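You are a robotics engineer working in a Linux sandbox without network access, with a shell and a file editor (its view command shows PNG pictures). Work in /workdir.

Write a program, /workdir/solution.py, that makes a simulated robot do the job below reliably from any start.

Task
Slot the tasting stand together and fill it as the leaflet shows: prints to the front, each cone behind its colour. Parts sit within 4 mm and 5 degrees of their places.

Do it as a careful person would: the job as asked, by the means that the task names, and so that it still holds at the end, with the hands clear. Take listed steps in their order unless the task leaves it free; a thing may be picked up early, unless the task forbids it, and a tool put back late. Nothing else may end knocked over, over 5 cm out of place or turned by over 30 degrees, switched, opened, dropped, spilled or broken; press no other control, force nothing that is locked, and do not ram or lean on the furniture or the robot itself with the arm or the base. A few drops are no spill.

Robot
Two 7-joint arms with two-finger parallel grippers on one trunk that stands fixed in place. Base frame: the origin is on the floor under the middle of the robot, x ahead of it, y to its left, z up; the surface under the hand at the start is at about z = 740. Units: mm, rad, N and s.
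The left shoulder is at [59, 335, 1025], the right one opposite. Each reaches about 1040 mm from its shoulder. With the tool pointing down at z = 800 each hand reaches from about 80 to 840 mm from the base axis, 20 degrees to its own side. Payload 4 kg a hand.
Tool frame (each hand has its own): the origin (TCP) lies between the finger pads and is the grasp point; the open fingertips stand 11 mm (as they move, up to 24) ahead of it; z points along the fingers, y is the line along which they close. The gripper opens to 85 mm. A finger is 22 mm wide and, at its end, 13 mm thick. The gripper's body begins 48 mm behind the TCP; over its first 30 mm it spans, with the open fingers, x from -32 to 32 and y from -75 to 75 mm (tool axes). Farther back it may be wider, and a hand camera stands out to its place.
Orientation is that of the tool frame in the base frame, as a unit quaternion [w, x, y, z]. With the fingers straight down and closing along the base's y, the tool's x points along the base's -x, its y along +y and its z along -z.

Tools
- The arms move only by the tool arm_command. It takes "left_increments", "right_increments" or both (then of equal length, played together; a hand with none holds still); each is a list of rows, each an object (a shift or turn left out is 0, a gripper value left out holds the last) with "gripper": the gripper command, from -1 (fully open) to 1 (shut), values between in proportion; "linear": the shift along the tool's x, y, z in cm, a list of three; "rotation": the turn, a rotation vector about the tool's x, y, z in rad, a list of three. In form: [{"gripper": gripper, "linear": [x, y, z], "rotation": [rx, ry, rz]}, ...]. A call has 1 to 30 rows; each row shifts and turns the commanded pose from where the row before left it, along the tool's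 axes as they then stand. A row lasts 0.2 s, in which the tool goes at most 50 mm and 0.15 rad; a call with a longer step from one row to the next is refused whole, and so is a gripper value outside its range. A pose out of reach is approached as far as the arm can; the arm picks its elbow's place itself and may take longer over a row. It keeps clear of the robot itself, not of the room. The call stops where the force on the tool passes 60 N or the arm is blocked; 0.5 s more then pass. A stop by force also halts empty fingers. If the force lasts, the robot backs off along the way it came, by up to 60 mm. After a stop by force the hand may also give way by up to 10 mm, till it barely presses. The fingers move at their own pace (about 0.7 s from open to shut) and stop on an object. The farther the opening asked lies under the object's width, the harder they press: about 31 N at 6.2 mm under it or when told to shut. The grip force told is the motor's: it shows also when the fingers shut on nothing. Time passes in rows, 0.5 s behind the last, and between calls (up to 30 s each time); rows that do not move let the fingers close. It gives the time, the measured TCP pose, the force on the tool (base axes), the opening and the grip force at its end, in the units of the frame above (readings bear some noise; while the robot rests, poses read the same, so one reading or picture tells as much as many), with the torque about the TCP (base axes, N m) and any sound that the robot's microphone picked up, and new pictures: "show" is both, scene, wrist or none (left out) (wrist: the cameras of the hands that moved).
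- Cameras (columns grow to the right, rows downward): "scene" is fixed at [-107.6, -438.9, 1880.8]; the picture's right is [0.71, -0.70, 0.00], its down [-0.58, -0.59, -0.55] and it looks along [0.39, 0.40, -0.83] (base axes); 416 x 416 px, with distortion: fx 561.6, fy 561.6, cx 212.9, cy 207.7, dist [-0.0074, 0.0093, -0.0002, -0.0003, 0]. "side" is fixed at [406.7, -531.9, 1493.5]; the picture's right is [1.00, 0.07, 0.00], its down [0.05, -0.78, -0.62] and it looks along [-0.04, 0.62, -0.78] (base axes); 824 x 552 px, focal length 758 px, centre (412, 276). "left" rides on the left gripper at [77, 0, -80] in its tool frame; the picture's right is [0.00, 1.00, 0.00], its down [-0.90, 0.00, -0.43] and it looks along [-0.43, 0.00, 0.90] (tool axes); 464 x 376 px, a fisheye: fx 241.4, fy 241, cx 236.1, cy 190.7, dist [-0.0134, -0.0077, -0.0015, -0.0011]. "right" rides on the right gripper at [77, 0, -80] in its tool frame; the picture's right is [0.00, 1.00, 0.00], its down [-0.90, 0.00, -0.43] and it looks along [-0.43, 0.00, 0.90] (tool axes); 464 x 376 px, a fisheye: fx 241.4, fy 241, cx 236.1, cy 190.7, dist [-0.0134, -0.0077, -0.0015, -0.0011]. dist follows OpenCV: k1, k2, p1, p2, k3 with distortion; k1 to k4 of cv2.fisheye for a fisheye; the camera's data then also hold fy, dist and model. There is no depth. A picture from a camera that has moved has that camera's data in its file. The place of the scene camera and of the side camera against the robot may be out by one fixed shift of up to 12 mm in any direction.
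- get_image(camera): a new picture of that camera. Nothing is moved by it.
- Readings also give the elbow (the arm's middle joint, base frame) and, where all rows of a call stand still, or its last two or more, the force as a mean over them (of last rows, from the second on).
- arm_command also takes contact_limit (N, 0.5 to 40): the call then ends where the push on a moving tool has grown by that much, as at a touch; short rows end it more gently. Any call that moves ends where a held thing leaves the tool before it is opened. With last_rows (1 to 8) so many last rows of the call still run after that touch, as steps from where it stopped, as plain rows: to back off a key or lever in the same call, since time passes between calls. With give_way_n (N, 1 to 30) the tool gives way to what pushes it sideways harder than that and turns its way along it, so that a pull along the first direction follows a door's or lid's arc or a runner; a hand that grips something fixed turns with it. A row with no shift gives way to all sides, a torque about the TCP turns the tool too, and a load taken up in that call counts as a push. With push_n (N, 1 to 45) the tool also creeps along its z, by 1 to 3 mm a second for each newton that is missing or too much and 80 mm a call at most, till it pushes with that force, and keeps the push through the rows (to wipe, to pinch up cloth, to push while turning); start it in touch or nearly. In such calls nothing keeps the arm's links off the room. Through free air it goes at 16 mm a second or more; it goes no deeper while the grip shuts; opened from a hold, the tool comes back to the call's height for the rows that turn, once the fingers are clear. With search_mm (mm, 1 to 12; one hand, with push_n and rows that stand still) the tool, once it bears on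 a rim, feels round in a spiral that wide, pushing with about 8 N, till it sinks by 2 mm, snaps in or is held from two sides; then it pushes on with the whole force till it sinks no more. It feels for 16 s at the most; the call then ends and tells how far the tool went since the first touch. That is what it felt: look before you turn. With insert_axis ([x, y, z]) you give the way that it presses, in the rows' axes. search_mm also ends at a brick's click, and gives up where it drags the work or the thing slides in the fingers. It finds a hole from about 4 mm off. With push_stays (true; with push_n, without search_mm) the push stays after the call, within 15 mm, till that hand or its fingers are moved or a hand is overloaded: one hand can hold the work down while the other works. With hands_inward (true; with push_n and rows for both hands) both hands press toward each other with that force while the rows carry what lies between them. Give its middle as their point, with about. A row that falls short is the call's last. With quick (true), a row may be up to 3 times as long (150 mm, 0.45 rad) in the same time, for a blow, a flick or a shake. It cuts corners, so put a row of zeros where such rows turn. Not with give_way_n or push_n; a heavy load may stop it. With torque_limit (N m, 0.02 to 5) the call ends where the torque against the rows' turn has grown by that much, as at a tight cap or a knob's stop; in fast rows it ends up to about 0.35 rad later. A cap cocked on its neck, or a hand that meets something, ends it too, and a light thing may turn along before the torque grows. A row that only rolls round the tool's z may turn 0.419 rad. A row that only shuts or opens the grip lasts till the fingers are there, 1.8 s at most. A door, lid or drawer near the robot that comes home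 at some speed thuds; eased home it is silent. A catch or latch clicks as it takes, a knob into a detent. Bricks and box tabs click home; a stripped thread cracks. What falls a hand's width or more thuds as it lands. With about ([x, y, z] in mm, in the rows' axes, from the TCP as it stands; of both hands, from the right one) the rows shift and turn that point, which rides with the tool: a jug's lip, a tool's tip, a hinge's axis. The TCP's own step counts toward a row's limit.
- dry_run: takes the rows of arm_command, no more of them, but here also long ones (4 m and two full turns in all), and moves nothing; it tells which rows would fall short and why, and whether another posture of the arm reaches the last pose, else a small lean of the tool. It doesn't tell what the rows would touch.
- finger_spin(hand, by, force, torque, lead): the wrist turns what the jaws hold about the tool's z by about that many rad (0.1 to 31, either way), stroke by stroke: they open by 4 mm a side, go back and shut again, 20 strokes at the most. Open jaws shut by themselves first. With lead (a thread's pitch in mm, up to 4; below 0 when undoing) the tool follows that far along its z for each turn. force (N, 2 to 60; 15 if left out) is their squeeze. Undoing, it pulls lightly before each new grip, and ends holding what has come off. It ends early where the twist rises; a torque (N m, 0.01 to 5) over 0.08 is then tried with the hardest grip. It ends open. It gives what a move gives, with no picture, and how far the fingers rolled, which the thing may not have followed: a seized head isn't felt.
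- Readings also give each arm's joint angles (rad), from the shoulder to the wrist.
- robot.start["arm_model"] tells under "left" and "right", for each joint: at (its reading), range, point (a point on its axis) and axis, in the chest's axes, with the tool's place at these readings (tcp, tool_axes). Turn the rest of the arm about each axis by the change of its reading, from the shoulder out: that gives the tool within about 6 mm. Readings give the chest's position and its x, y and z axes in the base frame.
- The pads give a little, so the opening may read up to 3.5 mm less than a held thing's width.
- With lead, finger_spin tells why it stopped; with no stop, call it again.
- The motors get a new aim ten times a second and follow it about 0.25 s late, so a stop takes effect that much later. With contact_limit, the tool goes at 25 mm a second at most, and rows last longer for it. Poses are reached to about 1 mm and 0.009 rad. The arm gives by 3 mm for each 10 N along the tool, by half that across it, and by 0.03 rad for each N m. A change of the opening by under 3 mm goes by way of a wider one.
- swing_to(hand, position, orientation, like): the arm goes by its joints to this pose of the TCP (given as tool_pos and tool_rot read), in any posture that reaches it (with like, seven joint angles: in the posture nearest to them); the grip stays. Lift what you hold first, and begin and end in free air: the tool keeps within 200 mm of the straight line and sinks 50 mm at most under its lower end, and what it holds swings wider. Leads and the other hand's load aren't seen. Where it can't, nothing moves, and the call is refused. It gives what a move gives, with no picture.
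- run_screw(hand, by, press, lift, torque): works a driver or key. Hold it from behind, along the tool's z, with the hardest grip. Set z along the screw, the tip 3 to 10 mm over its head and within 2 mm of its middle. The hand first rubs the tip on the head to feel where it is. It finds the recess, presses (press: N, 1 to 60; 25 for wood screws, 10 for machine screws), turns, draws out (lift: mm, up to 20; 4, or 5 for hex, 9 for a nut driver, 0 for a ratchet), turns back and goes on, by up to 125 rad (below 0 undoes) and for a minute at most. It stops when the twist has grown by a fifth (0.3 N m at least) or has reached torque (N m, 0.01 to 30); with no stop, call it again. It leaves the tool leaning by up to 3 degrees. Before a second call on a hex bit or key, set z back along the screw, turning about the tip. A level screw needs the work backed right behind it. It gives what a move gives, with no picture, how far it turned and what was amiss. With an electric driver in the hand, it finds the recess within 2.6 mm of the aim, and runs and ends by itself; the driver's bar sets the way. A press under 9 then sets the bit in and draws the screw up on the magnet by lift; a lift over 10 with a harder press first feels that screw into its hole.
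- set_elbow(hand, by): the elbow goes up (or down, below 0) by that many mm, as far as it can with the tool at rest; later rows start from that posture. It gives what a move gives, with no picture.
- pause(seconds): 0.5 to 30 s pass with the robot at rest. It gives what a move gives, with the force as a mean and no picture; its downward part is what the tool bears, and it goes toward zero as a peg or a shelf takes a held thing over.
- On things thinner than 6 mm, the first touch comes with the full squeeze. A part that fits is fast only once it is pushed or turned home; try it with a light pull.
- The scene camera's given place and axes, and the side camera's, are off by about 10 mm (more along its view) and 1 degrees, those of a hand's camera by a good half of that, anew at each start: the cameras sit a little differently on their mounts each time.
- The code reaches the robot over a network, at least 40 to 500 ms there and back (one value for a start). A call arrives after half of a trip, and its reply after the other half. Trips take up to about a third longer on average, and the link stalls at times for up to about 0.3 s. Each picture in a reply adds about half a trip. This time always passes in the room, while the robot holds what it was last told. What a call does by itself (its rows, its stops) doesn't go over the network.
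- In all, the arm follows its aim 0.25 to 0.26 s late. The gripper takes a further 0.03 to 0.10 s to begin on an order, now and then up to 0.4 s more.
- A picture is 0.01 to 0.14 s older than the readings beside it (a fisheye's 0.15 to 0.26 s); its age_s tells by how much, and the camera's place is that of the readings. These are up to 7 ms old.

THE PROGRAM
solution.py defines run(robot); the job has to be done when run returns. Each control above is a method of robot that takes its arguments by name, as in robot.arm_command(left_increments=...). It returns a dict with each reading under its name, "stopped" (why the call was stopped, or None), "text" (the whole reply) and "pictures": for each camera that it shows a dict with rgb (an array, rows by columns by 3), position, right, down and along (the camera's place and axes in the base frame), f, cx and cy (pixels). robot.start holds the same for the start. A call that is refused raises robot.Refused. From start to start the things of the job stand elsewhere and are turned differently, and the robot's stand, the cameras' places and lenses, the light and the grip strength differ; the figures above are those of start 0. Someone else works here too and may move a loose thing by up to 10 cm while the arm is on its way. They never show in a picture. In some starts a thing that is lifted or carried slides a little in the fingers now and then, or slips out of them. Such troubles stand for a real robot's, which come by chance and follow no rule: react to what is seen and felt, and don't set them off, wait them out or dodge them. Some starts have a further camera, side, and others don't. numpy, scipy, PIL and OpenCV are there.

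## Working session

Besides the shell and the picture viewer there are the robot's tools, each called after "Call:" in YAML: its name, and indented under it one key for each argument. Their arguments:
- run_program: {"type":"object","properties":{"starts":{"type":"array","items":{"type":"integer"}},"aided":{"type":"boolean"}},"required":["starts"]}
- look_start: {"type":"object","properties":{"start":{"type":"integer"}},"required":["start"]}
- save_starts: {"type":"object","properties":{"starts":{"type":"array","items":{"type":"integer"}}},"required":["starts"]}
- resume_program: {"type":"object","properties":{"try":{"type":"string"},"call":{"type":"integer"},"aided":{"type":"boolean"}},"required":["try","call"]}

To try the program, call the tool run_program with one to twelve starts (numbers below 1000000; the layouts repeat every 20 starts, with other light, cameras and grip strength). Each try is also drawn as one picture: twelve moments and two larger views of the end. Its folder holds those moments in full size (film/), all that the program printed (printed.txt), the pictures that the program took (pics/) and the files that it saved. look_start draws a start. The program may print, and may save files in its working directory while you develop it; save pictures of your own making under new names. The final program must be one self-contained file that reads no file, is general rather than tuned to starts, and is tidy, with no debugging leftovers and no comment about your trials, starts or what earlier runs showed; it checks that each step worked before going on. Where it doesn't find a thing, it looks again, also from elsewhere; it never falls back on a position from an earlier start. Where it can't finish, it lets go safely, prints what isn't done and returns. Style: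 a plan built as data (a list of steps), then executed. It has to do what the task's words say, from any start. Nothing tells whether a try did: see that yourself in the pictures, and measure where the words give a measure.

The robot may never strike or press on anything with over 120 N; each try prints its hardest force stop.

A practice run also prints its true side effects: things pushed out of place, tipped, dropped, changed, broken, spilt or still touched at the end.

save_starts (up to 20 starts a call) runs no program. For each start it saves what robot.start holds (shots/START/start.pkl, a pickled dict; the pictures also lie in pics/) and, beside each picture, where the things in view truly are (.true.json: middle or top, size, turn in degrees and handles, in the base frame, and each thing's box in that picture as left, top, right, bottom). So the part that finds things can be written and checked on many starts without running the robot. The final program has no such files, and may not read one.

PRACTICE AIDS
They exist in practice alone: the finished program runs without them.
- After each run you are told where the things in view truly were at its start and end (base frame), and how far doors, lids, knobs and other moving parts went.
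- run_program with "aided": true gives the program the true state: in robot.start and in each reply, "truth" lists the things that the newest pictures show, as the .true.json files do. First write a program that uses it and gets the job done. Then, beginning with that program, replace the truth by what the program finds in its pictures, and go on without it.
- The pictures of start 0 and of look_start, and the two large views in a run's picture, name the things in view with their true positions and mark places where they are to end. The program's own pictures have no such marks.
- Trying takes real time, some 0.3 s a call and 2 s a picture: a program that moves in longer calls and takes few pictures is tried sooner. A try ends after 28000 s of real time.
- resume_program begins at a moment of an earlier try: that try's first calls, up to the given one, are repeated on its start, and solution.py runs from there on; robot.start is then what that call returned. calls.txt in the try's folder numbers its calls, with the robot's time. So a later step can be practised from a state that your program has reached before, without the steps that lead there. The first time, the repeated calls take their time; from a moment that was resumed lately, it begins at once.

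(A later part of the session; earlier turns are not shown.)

```bash
cd /workdir/dev; cat p6_job.py; cat t5.py; cat stray_test.py; cat hook_drop.py hook_sign.py
```

```text
# ---------------------------------------------------------------- the plan

LEANS = (0, -15, 15, -30, 30)
ANY_TURN = tuple(range(0, 360, 15))
LONGEST_DROP = 26.0


@dataclass(eq=False)
class Kind:
    """How a kind of part is handled. The fingers close along its y."""
    width: float        # between the pads
    gape: float         # the opening on the way to it and from it
    height: float       # of the point where it is held, over its origin
    bites: tuple        # how far the fingertips may reach past that point, the best first
    top: float          # its own height
    lift: float         # the rise that takes it clear of where it waits or sits
    depth: float        # how far over its seat it first meets the stand
    press: float        # the force that seats it; 0 for what just rests there
    symmetry: tuple     # the turns that leave it the same
    play: np.ndarray    # its freedom where it waits
    clamps: list        # where else the pads can close on it: (a frame with that line as its y, the width there)

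    @property
    def is_round(self):
        return self.symmetry is ANY_TURN


@dataclass(eq=False)
class Step:
    part: str
    kind: Kind
    seat: np.ndarray    # in the plinth's frame
    halts: tuple = ()   # seats where it may change hands if no single hand can do the step


ALONG_X, ALONG_Z = turn(z=90), turn(x=90)
SIDE_CLAMPS = ([(shift(x, 0, z), THICK) for x, z in ((0, 88), (30, 83), (58, 45), (25, 8))]
               + [(shift(z=z) @ ALONG_X, width) for z, width in ((7, 80), (95, 24), (99, 24), (103, 24))]
               + [(shift(57, 0, 53) @ ALONG_Z, 74.5)])
RAIL_CLAMPS = ([(shift(x, 0, 30 if abs(x) > 100 else 40), THICK) for x in (0, -45, 45, -90, 90, -123, 123)]
               + [(shift(x, 0, 25) @ ALONG_Z, 50) for x in (0, -50, 50, -90, 90, -122, 122, -131, 131)])
SIGN_CLAMPS = [(shift(side * x, 0, z), THICK) for side in (-1, 1)
               for x, z in ((15, 122), (45, 122), (65, 120), (85, 116), (122, 90), (122, 60), (122, 34), (122, 14),
                            (15, 10), (55, 10), (92, 10))]
SHELF_CLAMPS = ([(shift(x, 0, 3), 52) for x in (0, 25, 53, 80, 120)]
                + [(shift(104, y, 3) @ ALONG_Z, THICK) for y in (-18, 18)])
CONE_CLAMPS = [(shift(z=CONE_HEIGHT - 4), 2 * CONE_RADIUS), (shift(z=55), 31)]
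POT_CLAMPS = [(shift(z=z), 2 * POT_RADIUS) for z in (33, 7)]

SIDE_KIND = Kind(THICK, 14, SHOULDER, (25, 11), 99, 32, TAB, 8, (0, 180), IN_RACK, SIDE_CLAMPS)
RAIL_KIND = Kind(THICK, 24, 38, (17, 12), 50, 46, 2 * NOTCH, 8, (0,), IN_RACK, RAIL_CLAMPS)
SIGN_KIND = Kind(THICK, 24, 110, (15,), 134, 46, 2 * NOTCH, 8, (0,), IN_RACK, SIGN_CLAMPS)
SHELF_KIND = Kind(52, 62, 3, (15, 10), THICK, 25, 9, 6, (0, 180), ON_TABLE, SHELF_CLAMPS)
CONE_KIND = Kind(2 * CONE_RADIUS, 56, CONE_HEIGHT, (26, 21, 16, 11), CONE_HEIGHT, 85, CONE_SUNK, 0, ANY_TURN, UPRIGHT,
                 CONE_CLAMPS)
POT_KIND = Kind(2 * POT_RADIUS, 40, 31, (12, 7), 58, 30, POCKET_DEPTH, 5, ANY_TURN, UPRIGHT, POT_CLAMPS)

SIDE_FOOT = PLINTH_TOP - TAB
HUNG = SIDE_FOOT + SHOULDER - 2 * NOTCH
SHELF_FOOT = SIDE_FOOT + SHOULDER


def make_plan(cell, colours):
    """The leaflet's steps. Cones go into every other hole first, which leaves the fingers the most room."""
    plinth, rack = cell.things["plinth"], cell.things["rack"]
    near, far = sorted((shift(x, SLOT_Y, SIDE_FOOT) @ turn(z=90) for x in (-SLOT_X, SLOT_X)),
                       key=lambda seat: gap(plinth.pose @ seat, rack.pose)[0])
    return [
        Step("front side board", SIDE_KIND, far, (near,)),
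        Step("rear side board", SIDE_KIND, near),
        Step("label rail", RAIL_KIND, shift(0, SLOT_Y - NOTCH_Y, HUNG)),
        Step("cone shelf", SHELF_KIND, shift(0, SLOT_Y, SHELF_FOOT)),
        Step("sign board", SIGN_KIND, shift(0, SLOT_Y + NOTCH_Y, HUNG)),
        *[Step(colours[hole] + " cone", CONE_KIND, shift(HOLES[hole], SLOT_Y, SHELF_FOOT + THICK - CONE_SUNK))
          for hole in (0, 2, 1, 3)],
        Step("toothpick pot", POT_KIND, shift(*POCKET, PLINTH_TOP - POCKET_DEPTH)),
    ]


# ---------------------------------------------------------------- choosing a hand and a hold


@dataclass
class Choice:
    cost: float
    arm: Arm
    grip: np.ndarray    # the tool in the part's frame
    standoff: float     # how far over its hold the hand stops to look
    take: np.ndarray    # the turn of the part's frame for picking it up
    seat: np.ndarray    # the part's place in the plinth's frame


def holds(kind):
    """The ways to hold a part, the best first: (cost, the tool in its frame, the standoff)."""
    flips = (0,) if 180 in kind.symmetry else (0, 180)
    return sorted(((abs(lean) / 12 + (kind.bites[0] - bite) / 4,
                    pointing((0, 0, kind.height), flip, lean) @ shift(z=bite - finger_reach(kind.width)),
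                    kind.top - kind.height + bite + 22)
                   for lean in LEANS for flip in flips for bite in kind.bites), key=lambda hold: hold[0])


def finger_play(kind):
    return (kind.gape - kind.width) / 2 - 1.8


def evasion(tool, hand, obstacles, play):
    """The shift along the closing line, within the play, that keeps the hand clearest: (clearance, shift)."""
    best = (-np.inf, 0.0)
    for y in sorted(set(np.linspace(-play, play, 5)), key=abs):
        clearance = hand.at(tool @ shift(y=y)).clearance(obstacles, 5.0)
        if clearance > best[0] + 0.1:
            best = (clearance, y)
        if clearance >= 5.0 or clearance < -2 * play:
            break
    return best


def release_height(tool, kind, obstacles):
    """How far over its seat a part that just rests there is let go, so that the fingers stay clear."""
    hand, height = gripper_boxes(kind.gape), 0.0
    while not kind.press and height < LONGEST_DROP:
        missing = 2.0 - hand.at(shift(z=height) @ tool).clearance(obstacles, 5.0)
        if missing <= 0:
            break
        height += max(missing, 1.0)
    return min(height, LONGEST_DROP)


def strain(arm, tool, kind, rise, obstacles, play=0.0):
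    """How awkward it is to come down on a pose from so far above; infinite if it can't be done.

    Where the fingers have play, they may as a last resort edge a loose neighbour aside by as much.
    """
    top = shift(z=rise) @ tool
    if arm.stretch(top) > LONGEST_REACH:
        return np.inf
    hand = gripper_boxes(kind.gape)
    clearance = np.inf
    for height in (0, rise / 3, 2 * rise / 3, rise):
        clearance = min(clearance, evasion(shift(z=height) @ tool, hand, obstacles, play)[0])
        if clearance < 0.5 - min(2 * play, 4.5):
            return np.inf
    postures = [arm.posture(pose) for pose in (tool, top)]
    if any(joints is None for joints in postures) or arm.links(postures[0])[1:].clearance(obstacles) < 15:
        return np.inf
    return (max(arm.stretch(top) - 650, 0) / 25 + max(380 - arm.stretch(tool), 0) / 25
            + (5 - clearance) / 2 + 30 * (clearance < 0.5)
            + 4 * max(abs(postures[0][6]) - 2.2, 0) + max(-arm.side * tool[1, 3] - 100, 0) / 60)


def easiest(options):
    """The least of (cost, angle) pairs, stopping at the first that costs next to nothing."""
    best = (np.inf, 0)
    for option in options:
        best = min(best, option)
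        if best[0] < 0.05:
            break
    return best


def placing(cell, step, arm, grip, obstacles):
    """The easiest turn in which to set the part in its seat with this grip: (strain, angle)."""
    def option(angle):
        tool = cell.things["plinth"].pose @ step.seat @ turn(z=angle) @ grip
        early = release_height(tool, step.kind, obstacles)
        rise = step.kind.depth + HOVER - early
        return strain(arm, shift(z=early) @ tool, step.kind, rise, obstacles) + (early / 10) ** 2, angle

    return easiest(map(option, step.kind.symmetry))


def choose(cell, step):
    """The easiest way for one hand to take the upright part to its seat, or None."""
    part, kind = cell.things[step.part], step.kind
    obstacles = cell.obstacles(part)
    best = None
    for own, grip, standoff in holds(kind):
        for arm in cell.arms:
            if best and best.cost <= own:
                return best
            picking, take = easiest((strain(arm, part.pose @ turn(z=angle) @ grip, kind, max(standoff, kind.lift),
                                            obstacles, finger_play(kind)), angle) for angle in kind.symmetry)
            if own + picking < (best.cost if best else np.inf):
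                setting, put = placing(cell, step, arm, grip, obstacles)
                if own + picking + setting < (best.cost if best else np.inf):
                    best = Choice(own + picking + setting, arm, grip, standoff, turn(z=take), step.seat @ turn(z=put))
    return best


# ---------------------------------------------------------------- choosing how to take up a fallen part

STANDOFF = 60.0
STEEPEST = 68.0
ROLLS = (0, -12, 12, -24, 24)


@dataclass(eq=False)
class Catch:
    arm: Arm
    kind: Kind          # with the width and the gape of this grip
    grip: np.ndarray    # the tool in the part's frame
    entry: np.ndarray   # the same while the fingers close
    take: np.ndarray    # the turn of the part's frame for it


def is_from_above(grip):
    return grip[2, 2] < -0.8


def clamp_grips(kind, bites, rolls=(0,)):
    """The ways for the pads to close on a part: (cost, the kind with that width, the tool in its frame).

    Only on a wide hold can the hand be rolled against the part.
    """
    for clamp, width in kind.clamps:
        held = replace(kind, width=width, gape=min(width + 9, FULL_OPENING))
        for lean, flip, bite, roll in product(range(0, 360, 15), (0, 180), bites, rolls if width > 45 else (0,)):
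            depth = bite + width / 2 * abs(math.sin(math.radians(roll)))
            grip = clamp @ pointing((0, 0, 0), flip, lean) @ turn(x=roll) @ shift(z=depth - finger_reach(width))
            yield 8 / bite + abs(clamp[0, 3]) / 60 + abs(roll) / 6 + 3 * (not is_from_above(grip)), held, grip


def hook_grips(kind, shape):
    """The ways to get one finger under the edge of a flat-lying board: (cost, the kind, the grip, the entry).

    The hand comes in rolled against the board, which only swings into line with the pads as it is lifted.
    """
    outline = shape.edges(2000 * shape.normal)[0]
    thin = replace(kind, clamps=[(clamp, width) for clamp, width in kind.clamps if width == THICK])
    for cost, held, grip in clamp_grips(thin, (9, 4, 1)):
        points = carry(inverse(grip), outline)
        edge = points[np.abs(points[:, 0]) < 16, 2].min()
        depth = finger_reach(THICK) - edge
        for roll in (-50, -42, -34, 34, 42, 50) if 9 < depth < 24 else ():
            gape = THICK + 10 + (depth + THICK) * abs(math.tan(math.radians(roll)))
            entry = (grip @ shift(0, math.copysign(THICK / 2, roll), edge) @ turn(x=-roll)
                     @ shift(0, -math.copysign(gape / 2 - 2.5, roll), depth - finger_reach(gape)))
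            yield cost + abs(roll) / 10, replace(held, gape=gape), grip, entry


def can_come_in(kind, tool, obstacles):
    hand = gripper_boxes(kind.gape)
    return all(hand.at(tool @ shift(z=-back)).clearance(obstacles, 2.0) > 1 for back in np.linspace(0, STANDOFF, 4))


def can_grip(kind, grip, shape):
    """Whether the open hand is clear of the part, and the pads then have enough of it between them."""
    pads = gripper_boxes(kind.width - 14).at(grip)
    return can_come_in(kind, grip, shape.boxes) and pads.clearance(shape.boxes) < -4.5


def can_reach(arm, tools, obstacles):
    postures = (arm.posture(tool) for tool in tools)
    return all(joints is not None and arm.links(joints)[1:].clearance(obstacles) > 15 for joints in postures)


def catches(cell, step):
    """The ways to close a hand on the part as it lies, the best first. Chance varies them from try to try.

    Later come those in which the fingertips may touch what the part lies on, and last the hooks.
    """
    part, offered = cell.things[step.part], set()
    surroundings = [cell.obstacles(part).at(shift(z=-slack)) for slack in (0.0, 2.5)]
    clamps = clamp_grips(step.kind, (20, 13, 9, 6, 3, 2), (0,) if step.kind.is_round else ROLLS)
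    for grips in (((*clamp, clamp[2]) for clamp in clamps), hook_grips(step.kind, part.shape)):
        ranked = []
        for (cost, kind, grip, entry), take in product(grips, [turn(z=angle) for angle in step.kind.symmetry]):
            tilt = math.degrees(math.acos(np.clip(-(part.pose @ take @ entry)[2, 2], -1, 1)))
            if tilt < STEEPEST:
                ranked.append((cost + (tilt / 28) ** 2 + cell.random.random() / 2, kind, grip, entry, take))
        for obstacles, (_, kind, grip, entry, take) in product(surroundings, sorted(ranked, key=lambda row: row[0])):
            tool = part.pose @ take @ entry
            arms = [arm for arm in cell.arms if (entry.tobytes(), arm) not in offered]
            if (arms and can_come_in(kind, tool, obstacles) and can_grip(kind, grip, part.shape)
                    and gripper_boxes(kind.width).at(tool).clearance(obstacles, 2.0) > -0.5):
                for arm in sorted(arms, key=lambda arm: -arm.side * tool[1, 3]):
                    if can_reach(arm, (tool, tool @ shift(z=-STANDOFF)), obstacles):
                        offered.add((entry.tobytes(), arm))
                        yield Catch(arm, kind, grip, entry, take)


def meetings(cell, giving, taking):
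    """Poses in the air in which the part can pass from one hand to the other, each coming from its own side."""
    first, second = giving.grip[:3, 2], taking.grip[:3, 2]
    hands = [gripper_boxes(catch.kind.gape).at(catch.grip) for catch in (giving, taking)]
    if abs(first @ second) > 0.72 or hands[0].clearance(hands[1]) < 4:
        return
    down, across, side = unit(first + second), unit(first - second), giving.arm.side
    level = frame(rotation=np.array([-side * np.cross(down, across), -side * across, -down]))
    centre = shift(*-(giving.grip + taking.grip)[:3, 3] / 2)
    obstacles = Boxes.join([ROBOT, airspace_floor(TABLE + 195), cell.things["leaflet"].boxes()])
    for yaw, x in product((0, 25, -25, 50, -50), (450, 370, 530)):
        pose = shift(x, 0, TABLE + 320) @ turn(z=yaw) @ level @ centre
        if all(hand.at(pose).clearance(obstacles) > 10
               and can_reach(catch.arm, (pose @ catch.grip @ shift(z=-back) for back in (0, STANDOFF)), obstacles)
               for catch, hand in zip((giving, taking), hands)):
            yield pose


def plan_rescue(cell, step):
    """The catches that get the part from where it lies into a hand that can set it down, and its seat."""
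    part = cell.things[step.part]
    obstacles = cell.obstacles(part)
    sides = [turn(z=angle) for angle in (0, 180) if angle in step.kind.symmetry]
    grips = [(kind, side @ grip) for _, kind, grip in sorted(clamp_grips(step.kind, (13, 9)), key=lambda row: row[0])
             if can_grip(kind, grip, part.shape) for side in sides]
    grips = [(step.kind, grip) for _, grip, _ in holds(step.kind)] + grips
    takers = {arm: [Catch(arm, kind, grip, grip, turn()) for kind, grip in grips] for arm in cell.arms}

    @cache
    def seat_for(catch):
        if is_from_above(catch.grip):
            setting, put = placing(cell, replace(step, kind=catch.kind), catch.arm, catch.grip, obstacles)
            if setting < np.inf:
                return step.seat @ turn(z=put)
        return None

    def chains(chain, passes):
        last = chain[-1]
        if seat_for(last) is not None:
            yield chain
        elif passes:
            for taking in takers[cell.other(last.arm)]:
                if (passes > 1 or is_from_above(taking.grip)) and any(True for _ in meetings(cell, last, taking)):
                    yield from chains(chain + [taking], passes - 1)

    for passes, count in ((1, 300), (2, 12)):
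        for catch in islice(catches(cell, step), count):
            for chain in chains([catch], passes):
                return chain, seat_for(chain[-1])
    raise Trouble("no hand can take the %s to its place" % step.part)
from stray_test import *
for p in ('029','027_start62','027_start67'):
  done=set()
  for run,name,ids,pt in cases(p):
    if 'sign' not in name or run in done: continue
    done.add(run)
    cell,part,vs=setup(run,name,ids); part.pose=load_view(run,ids[-1]+1).things[name]; out=[]
    for v in vs:
        s=unit(carry(inverse(part.pose),v.eye))[1]
        pts=carry(part.pose,grid(np.arange(-90,91,2),[np.sign(s)*3],np.arange(92,112,2)))
        out.append('%5.2f r%.2f g%.3f'%(s,v.share('red',pts),v.share('gold',pts)))
    print(run[-11:],' | '.join(out))
from ov import *
import sol,re,types
np.set_printoptions(suppress=True,precision=2,linewidth=200); sol.dbg=lambda *a:None
FIX={'rack':RACK,'shelf rest':SHELF_REST,'carrier':CARRIER,'leaflet':LEAFLET}
def cases(prefix):
    for run in sorted(glob.glob('/workdir/runs/%s*'%prefix)):
        for l in open(run+'/log.txt'):
            m=re.match(r'STRAY (.*) \[([\d, ]+)\] \[(.*)\]',l)
            if m: yield run,m[1],eval('['+m[2]+']'),np.array(m[3].split(),float)
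def setup(run,name,ids):
    vs=[load_view(run,i) for i in ids]
    cell=Cell.__new__(Cell); cell.things={k:Thing(k,FIX.get(k) or shape_of(k),p) for k,p in vs[-1].things.items()}
    return cell,cell.things[name],vs
if __name__=='__main__':
    ims=[]
    for spec in sys.argv[1:]:
        prefix,key=spec.split(':')
        for run,name,ids,pt in cases(prefix):
            if key not in name or not (run.endswith(prefix) or 'start' not in prefix): continue
            cell,part,vs=setup(run,name,ids); t=time.time(); ok=match_stray(cell,part,vs,pt,[])
            s=fit(Thing(name,part.shape,part.pose),vs,cell.screens(part),ANY_WAY,(2,))
            print(run[-11:],name,ok,part.boxes().corners.mean((0,1)),part.pose[:3,2],' '.join('%.2f/%d'%x for x in s),'%.0fs'%(time.time()-t),flush=True)
            ims+=[draw(v,[(part,(0,255,255))],cell.screens(part),size=330,pad=35) for v in vs]
    save(ims,4)

# ==== practice only: let a carried part fall, as a stand-in for a slip
import random as _random
_RNG = _random.Random()
_DROPS = {}
_command = Cell.command
def _command2(self, arm, rows, **options):
    if arm.load and _DROPS.get(arm.load.name) and not options and len(rows) > 6 and 'linear' in rows[0]:
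        want, pose = _DROPS[arm.load.name], arm.tool
        for k, row in enumerate(rows):
            if 'linear' in row: pose = pose @ from_twist(np.r_[np.array(row['linear']) * 10, row['rotation']])
            if np.linalg.norm((pose @ inverse(arm.grip) - arm.source)[:3, 3]) > want or k == len(rows) - 3:
                break
        del _DROPS[arm.load.name]
        dbg('DROP', arm.load.name, want, (pose @ inverse(arm.grip) - arm.source)[:3, 3])
        rows = [dict(r) for r in rows[:min(k + 2, 28)]]
        rows[min(k, len(rows) - 1)]['gripper'] = gripper_value(arm.kind.width + 14)
        rows += [{}, {'gripper': 1}]
        _command(self, arm, rows); raise Blocked('no drop')
    return _command(self, arm, rows, **options)
Cell.command = _command2

_make_plan = make_plan
def make_plan(cell, colours):
    plan = _make_plan(cell, colours); _RNG.seed(repr(cell.robot.start['right_tool_pos']) + 'sign')
    _DROPS['sign board'] = _RNG.uniform(80, 200)
    dbg('DROPS', _DROPS)
    return plan[:5]
ATTEMPTS = 5
def inspect(cell, plan): pass
```

```bash
cd /workdir/dev; cat p2_shapes.py; cat p3_vision.py
```

```text
# ---------------------------------------------------------------- the parts (mm)
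# A part's x runs to the right, its y to the back and its z up; its origin is under its middle.

TABLE = 740.0
THICK = 6.0
PLINTH_TOP = 24.0
SLOT_X, SLOT_Y = 115.0, 18.5
POCKET = (70.0, -65.7)
POCKET_DEPTH = 16.0
TAB, SHOULDER, NOTCH, NOTCH_Y = 15.0, 90.0, 20.0, 50.0
HOLES = (-79.5, -26.5, 26.5, 79.5)
CONE_HEIGHT, CONE_RADIUS, CONE_SUNK = 100.0, 23.0, 69.5
POT_HEIGHT, POT_RADIUS = 46.0, 14.0
CONE_COLOURS = ("red", "yellow", "green", "blue")

# Hue, half width of the hue, saturation range and brightness range, taking the table as white.
PAINTS = {
    "brown": (18, 9, (0.24, 0.58), (0.25, 0.80)),
    "wood": (35, 6, (0.27, 0.68), (0.35, 2.0)),
    "red": (2, 10, (0.52, 1.0), (0.22, 2.0)),
    "yellow": (47, 7, (0.62, 1.0), (0.25, 2.0)),
    "green": (118, 25, (0.35, 1.0), (0.14, 2.0)),
    "blue": (226, 18, (0.42, 1.0), (0.14, 2.0)),
    "gold": (32, 18, (0.2, 0.72), (0.4, 2.0)),
    "white": (0, 360, (-1.0, 0.22), (0.72, 2.0)),
    "ink": (0, 360, (-1.0, 2.0), (-1.0, 0.55)),
    "picks": (34, 14, (0.25, 0.85), (0.08, 0.85)),
}


class Boxes:
    """A set of oriented boxes."""

    def __init__(self, centres, halves, axes):
        self.centres, self.halves, self.axes = centres, halves, axes

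    @staticmethod
    def of(spans):
        """From rows of x0, x1, y0, y1, z0, z1."""
        spans = np.asarray(spans, float).reshape(-1, 3, 2)
        return Boxes(spans.mean(2), np.abs(np.diff(spans, axis=2))[..., 0] / 2,
                     np.tile(np.eye(3), (len(spans), 1, 1)))

    @staticmethod
    def around(start, end, radius):
        """A square bar from start to end."""
        along = unit(end - start)
        across = unit(np.cross(along, (0, 0, 1) if abs(along[2]) < 0.9 else (1, 0, 0)))
        half = (radius, radius, np.linalg.norm(end - start) / 2 + 0.7 * radius)
        return Boxes(((start + end) / 2)[None], np.array([half]),
                     np.array([[across, np.cross(along, across), along]]))

    @staticmethod
    def join(groups):
        groups = [Boxes.of([])] + list(groups)
        return Boxes(*(np.concatenate([getattr(group, name) for group in groups])
                       for name in ("centres", "halves", "axes")))

    def __getitem__(self, which):
        return Boxes(self.centres[which], self.halves[which], self.axes[which])

    def at(self, pose):
        return Boxes(carry(pose, self.centres), self.halves, self.axes @ pose[:3, :3].T)

    def grown(self, margin):
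        return Boxes(self.centres, self.halves + margin, self.axes)

    @cached_property
    def extents(self):
        return (np.abs(self.axes) * self.halves[:, :, None]).sum(1)

    @cached_property
    def corners(self):
        return self.centres[:, None] + (grid(*[(-1, 1)] * 3) * self.halves[:, None]) @ self.axes

    def clearance(self, other, enough=30.0):
        """The distance to the other boxes (a lower bound, up to enough); below 0 where they overlap."""
        offsets = other.centres[None] - self.centres[:, None]
        a, b = np.nonzero((np.abs(offsets) - self.extents[:, None] - other.extents[None]).max(2) < enough)
        if not len(a):
            return enough
        mine, theirs = self.axes[a], other.axes[b]
        normals = np.concatenate([mine, theirs, unit(np.cross(mine[:, :, None], theirs[:, None]).reshape(-1, 9, 3))], 1)
        apart = (np.abs(normals @ offsets[a, b][:, :, None])
                 - np.abs(normals @ mine.transpose(0, 2, 1)) @ self.halves[a][:, :, None]
                 - np.abs(normals @ theirs.transpose(0, 2, 1)) @ other.halves[b][:, :, None])[..., 0]
        apart[(normals ** 2).sum(2) < 0.9] = -np.inf
        return min(float(apart.max(1).min()), enough)

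    def hide(self, eye, points):
        """For each point, whether a box stands between it and the eye."""
        starts = np.einsum("bij,bj->bi", self.axes, eye - self.centres)[:, None]
        rays = (points - eye)[None] @ self.axes.transpose(0, 2, 1)
        rays[np.abs(rays) < 1e-9] = 1e-9
        halves = self.halves[:, None]
        low, high = (-halves - starts) / rays, (halves - starts) / rays
        enter, leave = np.minimum(low, high).max(2), np.maximum(low, high).min(2)
        return ((enter < leave) & (enter > 0) & (enter < 1)).any(0)


def rectangle(x0, x1, y0, y1):
    return [(x0, y0), (x1, y0), (x1, y1), (x0, y1)]


def circle(x, y, radius, count=20):
    angles = np.arange(count) * 2 * np.pi / count
    radius *= 1 + (np.pi / count) ** 2 / 2
    return list(zip(x + radius * np.cos(angles), y + radius * np.sin(angles)))


def mirrored(right_half):
    return right_half + [(-x, y) for x, y in reversed(right_half)]


def grid(xs, ys, zs):
    return np.stack(np.meshgrid(xs, ys, zs, indexing="ij"), -1).reshape(-1, 3).astype(float)


class Board:
    """A flat part: its outline, holes and prints, extruded along y (upright) or along z."""

    def __init__(self, paint, outline, depth, upright, spans, holes=(), pits=(), spacing=6.0):
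        self.boxes = Boxes.of(spans)
        self.paint, self.spacing, self.upright = paint, spacing, upright
        self.normal = np.array([0.0, -1, 0] if upright else [0.0, 0, 1])
        self.levels = (-depth / 2, depth / 2) if upright else (0.0, depth)
        self.rows, self.paints = [], []
        for loop in [outline] + [hole[::-1] for hole in holes]:
            self._add_loop(loop)
        for pit in pits:
            self.add_print(pit[::-1], paint)

    def _lift(self, point, level=0.0):
        flat = (point[0], 0, point[1]) if self.upright else (point[0], point[1], 0)
        return np.array(flat, float) + level * self.normal

    def _walk(self, loop):
        """Points along a loop, with the way along it and the way out of it."""
        loop = np.array(loop, float)
        for start, end in zip(loop, np.roll(loop, -1, 0)):
            length = np.linalg.norm(end - start)
            along = (end - start) / length
            count = max(2 if length > 5.5 else 1, int(length / self.spacing))
            for share in (np.arange(count) + 0.5) / count:
                yield start + share * (end - start), self._lift(along), self._lift((along[1], -along[0]))

    def _add(self, point, tangent, first, second, paint):
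        """An edge point that shows where just one of the two facets that meet in it does."""
        self.rows.append(np.concatenate([point, tangent, first, second]))
        self.paints.append(paint)

    def _add_loop(self, loop):
        for point, along, out in self._walk(loop):
            for level, side in zip(self.levels, (-1, 1)):
                self._add(self._lift(point, level), along, side * self.normal, out, self.paint)
        loop = np.array(loop, float)
        for before, corner, after in zip(np.roll(loop, 1, 0), loop, np.roll(loop, -1, 0)):
            into, onward = unit(corner - before), unit(after - corner)
            if into[0] * onward[1] - into[1] * onward[0] > 0.5:
                for level in np.linspace(*self.levels, 7)[2:5]:
                    self._add(self._lift(corner, level), self.normal, self._lift((into[1], -into[0])),
                              self._lift((onward[1], -onward[0])), self.paint)

    def add_print(self, loop, paint):
        """An edge of paint on the front (or top) face."""
        for point, along, out in self._walk(loop):
            self._add(self._lift(point, self.levels[1]), along, self.normal, 1e-6 * out, paint)

    def edges(self, eye):
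        """The edge points that face the eye: place, tangent, the way into their paint, the paint."""
        points, tangents, first, second = np.split(np.array(self.rows), 4, axis=1)
        sight = unit(eye - points)
        facing_first, facing_second = (sight * first).sum(1), (sight * second).sum(1)
        printed = np.linalg.norm(second, axis=1) < 0.5
        shown = np.where(printed, facing_first > 0.2, (facing_first > 0) != (facing_second > 0))
        inward = np.where(printed[:, None], -unit(second), -(first + second))
        return points[shown], tangents[shown], inward[shown], np.array(self.paints)[shown]


def round_spans(radius, bottom, top):
    """Boxes that together come close to a cylinder."""
    square = Boxes.of([(-radius, radius, -0.27 * radius, 0.27 * radius, bottom, top)])
    return Boxes.join(square.at(turn(z=angle)) for angle in range(0, 180, 30))


def ring(radius, height, angles):
    """Points, tangents and outward directions of a level circle."""
    out = np.stack([np.cos(angles), np.sin(angles), 0 * angles], 1)
    return radius * out + (0, 0, height), np.cross((0, 0, 1), out), out


def flanks(eye, radius, slope, heights):
    """The two outline flanks of an upright round body whose radius grows by slope from radius at z = 0."""
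    reach = (radius + slope * eye[2]) / max(np.hypot(eye[0], eye[1]), 1e-6)
    if abs(reach) > 0.95:
        return []
    angles = math.atan2(eye[1], eye[0]) + np.array([-1, 1]) * math.acos(reach)
    rings = [ring(radius + slope * height, height, angles) for height in heights]
    return [(points, unit(slope * out + (0, 0, 1)), -out) for points, _, out in rings]


class Cone:
    SLOPE = 0.215
    normal = np.array([0.0, -1, 0])

    def __init__(self, paint):
        self.paint = paint
        self.boxes = Boxes.join([round_spans(CONE_RADIUS, 85, CONE_HEIGHT), round_spans(19.5, 68, 85),
                                 Boxes.of([(-14, 14, -14, 14, 35, 68), (-7, 7, -7, 7, 0, 35)])])

    def edges(self, eye):
        tip = CONE_RADIUS - self.SLOPE * CONE_HEIGHT
        pieces = flanks(eye, tip, self.SLOPE, list(range(6, 62, 5)) + list(range(74, 100, 3)))
        points, tangents, out = ring(CONE_RADIUS, CONE_HEIGHT, np.radians(np.arange(0, 360, 10)))
        outer = (unit(eye - points) * (out - (0, 0, self.SLOPE))).sum(1) > 0.12
        pieces.append((points[outer], tangents[outer], -(self.SLOPE * out + (0, 0, 1))[outer]))
        paints = [self.paint] * sum(len(piece[0]) for piece in pieces)
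        beyond = ~outer & (eye[2] > CONE_HEIGHT)
        pieces.append((points[beyond], tangents[beyond], -out[beyond]))
        paints += [""] * int(beyond.sum())
        return (*(np.concatenate(column) for column in zip(*pieces)), np.array(paints))


class Pot:
    paint, normal = "white", Cone.normal
    boxes = Boxes.join([round_spans(POT_RADIUS, 0, POT_HEIGHT), Boxes.of([(-9, 9, -9, 9, POT_HEIGHT, 58)])])

    def edges(self, eye):
        around = math.atan2(eye[1], eye[0]) + np.radians(np.arange(-105, 106, 7))
        foot, foot_tangents, _ = ring(POT_RADIUS, 0.0, around[5:-5:2])
        pieces = [ring(11.8, POT_HEIGHT, around), (foot, foot_tangents, np.tile([0.0, 0, 1], (len(foot), 1)))]
        paints = ["white"] * (len(around) + len(foot))
        pieces += flanks(eye, POT_RADIUS, 0.0, range(8, 47, 3))
        columns = [np.concatenate(column) for column in zip(*pieces)]
        return (*columns, np.array(paints + [""] * (len(columns[0]) - len(paints))))


def notched_foot(x):
    """The right half of the lower edge of a board that hangs in the side boards' notches."""
    return [(x - 6.3, 0), (x - 3.3, 3), (x - 3.3, NOTCH), (x + 3.3, NOTCH), (x + 3.3, 3), (x + 6.3, 0),
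            (128, 0), (131, 3)]


def both_sides(spans):
    return list(spans) + [(-x1, -x0, *rest) for x0, x1, *rest in spans]


def make_rail(colours):
    rail = Board("white", mirrored(notched_foot(SLOT_X) + [(131, 47), (128, 50)]), THICK, True,
                 [(-111.7, 111.7, -3, 3, 0, 50)]
                 + both_sides([(111.7, 118.3, -3, 3, NOTCH, 50), (118.3, 131, -3, 3, 0, 50)]))
    for x, colour in zip(HOLES, colours):
        rail.add_print(rectangle(x - 21.2, x + 21.2, 21, 44), colour)
    return rail


PLINTH = Board("brown", rectangle(-135, 135, -88.5, 88.5), PLINTH_TOP, False,
               [(-135, 135, -88.5, 88.5, 0, PLINTH_TOP)], spacing=7.0,
               pits=[circle(*POCKET, 14.7)]
               + [rectangle(x - 3.3, x + 3.3, SLOT_Y - 40.5, SLOT_Y + 40.5) for x in (-SLOT_X, SLOT_X)])
SIDE = Board("wood", mirrored([(40, 2), (40, 16), (66, 16), (66, 87.5), (63, 90.5), (56.3, 90.5), (53.3, 87.5),
                               (53.3, 70.5), (46.7, 70.5), (46.7, 87.5), (43.7, 90.5), (12, 90.5), (12, 96),
                               (9, 99)]), THICK, True,
             [(-40, 40, -3, 3, 0, TAB), (-66, 66, -3, 3, TAB, 70), (-46.7, 46.7, -3, 3, 70, SHOULDER),
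              (-12, 12, -3, 3, SHOULDER, 99)] + both_sides([(53.3, 66, -3, 3, 70, SHOULDER)]), spacing=4.0)
SIGN = Board("red", mirrored(notched_foot(SLOT_X) + [(131, 105), (110, 121.5), (55, 133.5)]), THICK, True,
             [(-111.7, 111.7, -3, 3, 0, 122), (-100, 100, -3, 3, 122, 127), (-75, 75, -3, 3, 127, 134)]
             + both_sides([(111.7, 118.3, -3, 3, NOTCH, 118), (118.3, 131, -3, 3, 0, 110)]))
SHELF = Board("wood", rectangle(-131, 131, -26, 26), THICK, False,
              [(-131, 131, y0, y1, 0, THICK) for y0, y1 in ((-26, -16.5), (16.5, 26))]
              + [(x - 10, x + 10, -16.5, 16.5, 0, THICK) for x in (-53, 0, 53)]
              + both_sides([(96, 111.3, -16.5, 16.5, 0, THICK), (118.7, 131, -16.5, 16.5, 0, THICK)]),
              holes=[circle(x, 0, 16.5) for x in HOLES]
              + [rectangle(x - 3.7, x + 3.7, -12.5, 12.5) for x in (-SLOT_X, SLOT_X)])
POT = Pot()


class Fixture:
    """A thing that is only kept clear of."""
    paint = None

    def __init__(self, boxes):
        self.boxes = boxes


RACK = Fixture(Boxes.of([(-100, 100, -85, 85, 0, 6)]
                        + [(-100, 100, y + d, y + d + 7, 6, 24) for y in (-63, -21, 21, 63) for d in (-11, 4)]))
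SHELF_REST = Fixture(Boxes.of(both_sides([(46, 59, -34, 34, 0, 14)])))
CARRIER = Fixture(Boxes.of([(-150, 150, -40, 40, 79, 85), (-150, 150, -40, 40, 0, 4)]
                           + both_sides([(144, 150, -40, 40, 0, 85)])))
UNSEEN = Fixture(Boxes.of([(150, 900, -700, 700, TABLE, TABLE + 142)]))
LEAFLET_LEAN = 36.0
LEAFLET = Fixture(Boxes.of([(-215, 215, -12, 120, 0, 330)]).at(turn(x=-LEAFLET_LEAN)))


class Thing:
    def __init__(self, name, shape, pose):
        self.name, self.shape, self.pose = name, shape, pose

    def boxes(self):
        return self.shape.boxes.at(self.pose)

    def moved(self, motion):
        return Thing(self.name, self.shape, motion @ self.pose)


# ---------------------------------------------------------------- seeing

CAMERA_LEAN = 25.5
MOUNT = shift(77, 0, -80) @ turn(y=-CAMERA_LEAN) @ turn(z=90)
MOUNT_PLAY = np.array([8, 8, 12, 0.012, 0.012, 0.012])


def freedom(x, y, z, roll, pitch, yaw):
    """How far a fit may plausibly move a thing along (mm) and about (degrees) its own axes."""
    return np.array([x, y, z, *np.radians([roll, pitch, yaw])])


class Camera:
    """A hand's camera: where it really sits on its mount, and what the table looks like to it."""

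    def __init__(self):
        self.mount = MOUNT.copy()
        self.offset = np.eye(4)
        self.white = None


class View:
    """One picture of a hand's camera."""

    def __init__(self, camera, picture):
< truncated lines 332-375 >
...         return np.max([self.likeness(colour) for colour in CONE_COLOURS], axis=0)
        if paint not in self._likeness:
            hue, width, saturations, values = PAINTS[paint]
            balanced = (cv2.GaussianBlur(self.rgb, (0, 0), 0.6) / self.camera.white).astype(np.float32)
            h, s, v = cv2.split(cv2.cvtColor(balanced, cv2.COLOR_RGB2HSV))
            margins = [(width - np.abs(wrap(h - hue))) / 5, (s - saturations[0]) / 0.1,
                       (saturations[1] - s) / 0.1, (v - values[0]) / 0.1, (values[1] - v) / 0.1]
            self._likeness[paint] = np.clip(np.min(margins, axis=0) + 0.5, 0, 1).astype(np.float32)
        return self._likeness[paint]

    def share(self, paint, points):
        """The mean likeness of the paint at those of the points that are in sight."""
        pixels = self.pixels(points)
        shown = self.covers(pixels) & ~self.robot.hide(self.eye, points)
        return float(sample(self.likeness(paint), pixels[shown][None]).mean()) if shown.any() else 0.0

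    def mask(self, boxes):
        """For each pixel, whether one of the boxes shows in it."""
        mask = np.zeros(self.rgb.shape[:2], np.float32)
        for corners in carry(inverse(self.pose), boxes.corners):
            if corners[:, 2].min() > 5:
                rays = (corners[:, None] + corners).reshape(-1, 3)
                cv2.fillConvexPoly(mask, cv2.convexHull(np.int32(np.round(self.pixels_of_rays(rays)))), 1)
        return mask

    def novelty(self, paint, known):
        """For each pixel, from -1 to 1, whether it shows the paint where none of the known things explains it.

        Against the table, a white part shows by being brighter, or by its labels.
        """
        like, paints = self.likeness(paint), (paint,)
        if paint == "white":
            value = cv2.GaussianBlur(self.rgb.mean(2), (0, 0), 1.0)
            usual = cv2.GaussianBlur(value * like, (0, 0), 30) / (cv2.GaussianBlur(like, (0, 0), 30) + 1e-6)
            dark = self.mask(Boxes.join(thing.boxes() for thing in known if thing.shape is not LEAFLET))
            like = like * np.maximum(np.clip((value / (usual + 1) - 1.02) / 0.06, 0, 1), cv2.erode(dark, None))
            like, paints = np.maximum(like, self.likeness("cone")), paints + CONE_COLOURS
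        alike = Boxes.join([self.robot] + [thing.boxes() for thing in known if thing.shape.paint in paints])
        return cv2.GaussianBlur((2 * like - 1) * (1 - self.mask(alike)), (0, 0), 1.5)


def sample(image, pixels):
    pixels = np.ascontiguousarray(pixels, np.float32)
    return cv2.remap(image, pixels, None, cv2.INTER_LINEAR, borderMode=cv2.BORDER_REPLICATE)


def visible_edges(view, thing, others):
    """The thing's edge points that the view shows, in the thing's frame."""
    eye = carry(inverse(thing.pose), view.eye)
    points, tangents, inward, paints = thing.shape.edges(eye)
    world = carry(thing.pose, points)
    keep = view.covers(view.pixels(world))
    keep[keep] = ~view.robot.grown(1.0).hide(view.eye, world[keep])
    keep[keep] = ~others.grown(-0.4).hide(view.eye, world[keep])
    if isinstance(thing.shape, Board):
        keep[keep] = ~thing.shape.boxes.grown(-1.5).hide(eye, points[keep])
    return points[keep], tangents[keep], inward[keep], paints[keep]


def match_edges(view, thing, edges, reach):
    """Look across each edge, up to reach pixels, for the step in colour that it makes."""
    points, tangents, inward, paints = edges
    here = view.pixels(carry(thing.pose, points))
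    along = unit(view.pixels(carry(thing.pose, points + 0.5 * tangents)) - here)
    normals = np.stack([along[:, 1], -along[:, 0]], 1)
    inside = view.pixels(carry(thing.pose, points + 0.5 * inward)) - here
    normals[(normals * inside).sum(1) > 0] *= -1
    steps = np.arange(-reach - 3, reach + 3.01, 0.5)
    lines = here[:, None] + steps[None, :, None] * normals[:, None]
    profile = sum(sample(view.rgb, lines + aside * along[:, None]) for aside in (-1, 0, 1)) / 3
    contrast = 2 * np.linalg.norm(ndimage.gaussian_filter1d(profile, 1.2, axis=1, order=1), axis=2)
    fitting = np.full(contrast.shape, 0.3)
    for paint in set(paints) - {""}:
        rows = paints == paint
        like = ndimage.uniform_filter1d(sample(view.likeness(paint), lines[rows]), 3, axis=1)
        inner, outer = np.roll(like, 4, axis=1), np.roll(like, -4, axis=1)
        fitting[rows] = 0.03 + 0.2 * inner + np.maximum(inner - outer, 0)
    peak = (contrast >= np.roll(contrast, 1, 1)) & (contrast > np.roll(contrast, -1, 1)) & (np.abs(steps) <= reach)
    score = peak * (contrast > 3) * np.sqrt(contrast) * fitting * np.exp(-0.5 * (steps / (0.8 * reach)) ** 2)
    best, rows = np.clip(score.argmax(1), 1, len(steps) - 2), np.arange(len(points))
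    before, top, after = (contrast[rows, best + k] for k in (-1, 0, 1))
    offsets = steps[best] + 0.25 * np.clip((before - after) / np.minimum(before - 2 * top + after, -1e-6), -2, 2)
    trust = (score[rows, best] > 0) * np.clip(top / 15, 0, 1) * np.clip(0.2 + fitting[rows, best], 0, 1)
    return here + offsets[:, None] * normals, normals, trust


def fit(thing, views, others, play, reaches=(8, 5, 3, 2), cameras=()):
    """Move the thing, and the given cameras on their mounts, until its edges lie on those in the views.

    Returns the share of the edge points that are borne out in each view, and their number.
    """
    prior = thing.pose
    size = 6 + 6 * len(cameras)
    spread = np.concatenate([play] + [MOUNT_PLAY] * len(cameras))
    support = []
    for reach in reaches:
        matches = []
        for view in views:
            edges = visible_edges(view, thing, others)
            matches.append((edges[0], *match_edges(view, thing, edges, reach)) if len(edges[0]) else None)
        for scale in (0.5 * reach, 0.35 * reach, 0.22 * reach, 0.22 * reach):
            normal = np.diag(spread ** -2.0)
            drift = [to_twist(inverse(prior) @ thing.pose)] + [to_twist(camera.offset) for camera in cameras]
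            pull = -normal @ np.concatenate(drift)
            support = []
            for view, match in zip(views, matches):
                if match is None:
                    support.append((0.0, 0))
                    continue
                points, found, normals, trust = match
                relative = inverse(view.pose) @ thing.pose
                rays = carry(relative, points)
                here = view.pixels_of_rays(rays)
                errors = ((found - here) * normals).sum(1)
                slopes = np.stack([((view.pixels_of_rays(rays + 0.01 * axis) - here) * normals).sum(1) / 0.01
                                   for axis in np.eye(3)], 1)
                own = slopes @ relative[:3, :3]
                jacobian = np.zeros((len(points), size))
                jacobian[:, :6] = np.hstack([own, np.cross(points, own)])
                if view.camera in cameras:
                    first = 6 + 6 * cameras.index(view.camera)
                    jacobian[:, first:first + 6] = -np.hstack([slopes, np.cross(rays, slopes)])
                weights = trust / (1 + (errors / scale) ** 2) ** 2 / (2 * scale) ** 2
                normal += jacobian.T @ (weights[:, None] * jacobian)
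                pull += jacobian.T @ (weights * errors)
                support.append((float(np.mean((trust > 0.1) & (np.abs(errors) < 0.9))), len(points)))
            step = np.linalg.solve(normal, pull)
            thing.pose = thing.pose @ from_twist(step[:6])
            for index, camera in enumerate(cameras):
                camera.offset = camera.offset @ from_twist(step[6 + 6 * index:12 + 6 * index])
    return support


def evidence(support):
    """How many edge points are borne out over all views."""
    return sum(share * count for share, count in support)


def overall(support):
    """The share of edge points borne out over all views; very few points count for less."""
    return evidence(support) / max(sum(count for _, count in support), 20)


def peaks(views, marks, area, yaws, others=None, pitch=4.0):
    """The places on the table where the marks (points, paint, weight) agree best with the views: (score, pose)."""
    pad = int(max(np.hypot(*points[:, :2].T).max() for points, _, _ in marks) / pitch) + 2
    xs = np.arange(area[0] - pad * pitch, area[1] + pad * pitch, pitch)
    ys = np.arange(area[2] - pad * pitch, area[3] + pad * pitch, pitch)
    maps = {}
    for points, paint, _ in marks:
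        for height in set(np.round(points[:, 2])):
            if (paint, height) not in maps:
                maps[paint, height] = ground_map(views, paint, xs, ys, TABLE + height, others)
    scores = np.zeros((len(yaws), len(xs) - 2 * pad, len(ys) - 2 * pad), np.float32)
    for score, yaw in zip(scores, yaws):
        for points, paint, weight in marks:
            cells = np.round(carry(turn(z=yaw), points)[:, :2] / pitch).astype(int) + pad
            for (i, j), height in zip(cells, np.round(points[:, 2])):
                score += weight / len(points) * maps[paint, height][i:i + score.shape[0], j:j + score.shape[1]]
    apart = int(24 / pitch)
    while True:
        k, i, j = np.unravel_index(scores.argmax(), scores.shape)
        yield float(scores[k, i, j]), shift(xs[i + pad], ys[j + pad], TABLE) @ turn(z=yaws[k])
        scores[:, max(i - apart, 0):i + apart + 1, max(j - apart, 0):j + apart + 1] = -1


def search(*arguments):
    return next(peaks(*arguments))


def ground_map(views, paint, xs, ys, height, others):
    """The likeness of a paint over a level grid, as a mean of the views that see each cell."""
    points = grid(xs, ys, [height])
    coarse = grid(xs[::3], ys[::3], [height])
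    total, count = np.zeros((len(xs), len(ys)), np.float32), 0.3
    for view in views:
        hidden = Boxes.join([view.robot] + ([others] if others else [])).hide(view.eye, coarse)
        hidden = np.kron(hidden.reshape(len(xs[::3]), -1), np.ones((3, 3), bool))[:len(xs), :len(ys)]
        pixels = view.pixels(points).reshape(len(xs), len(ys), 2)
        shown = view.covers(pixels) & ~hidden
        total += shown * sample(view.likeness(paint), pixels)
        count = count + shown
    return (total / count).astype(np.float32)


def hunt(views, shape, known, point, random):
    """Poses of any tilt near a point in which the shape's outline fits the views: random ones, improved by steps."""
    centre = (shape.boxes.corners.min((0, 1)) + shape.boxes.corners.max((0, 1))) / 2
    points, _, inward, paints = shape.edges(centre + 2000 * shape.normal)
    inward = inward - np.outer(inward @ shape.normal, shape.normal)
    usable = np.flatnonzero(np.linalg.norm(inward, axis=1) > 0.7)
    usable = usable[::max(1, len(usable) // 40)]
    points, inward, outline = points[usable] - centre, unit(inward[usable]), np.isin(paints[usable], ("", shape.paint))
    marks = np.vstack([points + 4 * inward, (points - 6 * inward)[outline]]).astype(np.float32)
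    weights = np.repeat([1 / len(points), -1 / outline.sum()], [len(points), outline.sum()]) / len(views)
    maps = [view.novelty(shape.paint, known) for view in views]

    def lowest(turns):
        return (turns[:, 2] @ points.T).min(1)

    def rate(turns, places):
        world = np.float32(marks @ turns.transpose(0, 2, 1) + places[:, None])
        scores = sum(sample(image, view.pixels(world)) @ weights for view, image in zip(views, maps))
        return scores - np.maximum(TABLE - 3 - places[:, 2] - lowest(turns), 0) / 20

    starts, count = [], 10000
    for _ in range(20):
        angles = random.uniform(-180, 180, (count, 3))
        angles[:, 1] = random.normal(0, 10, count)
        turns = Rotation.from_euler("ZYX", angles, degrees=True).as_matrix()
        places = np.column_stack([point[:2] + random.normal(0, 100, (count, 2)),
                                  TABLE - lowest(turns) + 110 * random.random(count) ** 3])
        best = np.argsort(-rate(turns, places))[:12]
        starts.append((turns[best], places[best]))
    turns, places = map(np.concatenate, zip(*starts))
    tries, rows = 24, np.arange(len(turns))
    for spread in np.geomspace(10, 0.7, 30):
        steps = random.normal(0, spread, (len(rows), tries, 6)) * (random.random((len(rows), tries, 6)) < 0.6)
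        steps[:, 0] = 0
        twists = Rotation.from_rotvec(np.radians(steps[..., 3:].reshape(-1, 3))).as_matrix()
        turns, places = np.repeat(turns, tries, 0) @ twists, (places[:, None] + steps[..., :3]).reshape(-1, 3)
        scores = rate(turns, places)
        best = rows * tries + scores.reshape(-1, tries).argmax(1)
        turns, places, scores = turns[best], places[best], scores[best]
    found = []
    for k in np.argsort(-scores):
        if len(found) < 10 and all(np.abs(marks @ (turns[k] - turns[j]).T + places[k] - places[j]).max() > 12
                                   for j in found):
            found.append(k)
    dbg('   hunt', scores[found].round(2))
    return [frame(places[k], turns[k]) @ shift(*-centre) for k in found], centre


def rim(half_x, half_y, height, step=20):
    """Points round a level rectangle."""
    xs, ys = (np.linspace(-half, half, int(2 * half / step) + 1) for half in (half_x, half_y))
    return np.vstack([grid(xs, [-half_y, half_y], [height]), grid([-half_x, half_x], ys, [height])])


def disc(radius, height, count=8):
    return ring(radius, height, np.arange(count) * 2 * np.pi / count)[0]


def on_leaflet(xs, ups):
    return carry(turn(x=-LEAFLET_LEAN), grid(xs, [0], ups))


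PLINTH_MARKS = [(rim(127, 81, PLINTH_TOP, 30), "brown", 0.6), (rim(60, 40, PLINTH_TOP, 40), "brown", 0.4),
                (rim(148, 102, PLINTH_TOP / 2, 30), "brown", -0.8)]
SHELF_MARKS = [(grid(np.arange(-125, 126, 25), [-20, 20], [20]), "wood", 0.7),
               (grid([-104, -53, 0, 53, 104], [0], [20]), "wood", 0.3),
               (grid(HOLES, [-6, 6], [20]), "wood", -0.5), (rim(140, 35, 20, 30), "wood", -0.6)]
SIGN_MARKS = [(grid(np.arange(-120, 121, 24), [0], [36, 124]), "red", 0.6),
              (grid([-124, 124], [0], [36, 60, 84, 104]), "red", 0.4),
              (grid([-142, 142], [0], [36, 60, 84, 104]), "red", -0.4),
              (grid(np.arange(-60, 61, 30), [-42, -84], [84]), "wood", 0.4)]
POT_MARKS = [(np.vstack([disc(6, 48), disc(4, 54, 4)]), "picks", 1.0), (disc(22, 44, 12), "picks", -1.2),
             (np.vstack([disc(22, 44, 12), disc(10, 0, 6)]), "white", 0.4)]
LEAFLET_MARKS = [(np.vstack([on_leaflet(np.linspace(60, 152, 6), [18, 74]), on_leaflet([-125, -105, -80], [35]),
                             on_leaflet([-115, -95, -75], [68])]), "ink", 1.0),
                 (np.vstack([on_leaflet([-170, -45, -15, 15, 42, 172], [18, 35, 68]),
                             on_leaflet([70, 100, 130], [2])]), "ink", -1.2)]


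def cone_marks(colour):
    """A cone in the carrier shows its colour on its flank from some side, and nothing of it further out."""
    return [(disc(10, 93), colour, 1.0), (disc(2, 36, 4), colour, 0.4), (disc(36, 104, 12), colour, -1.0)]
```

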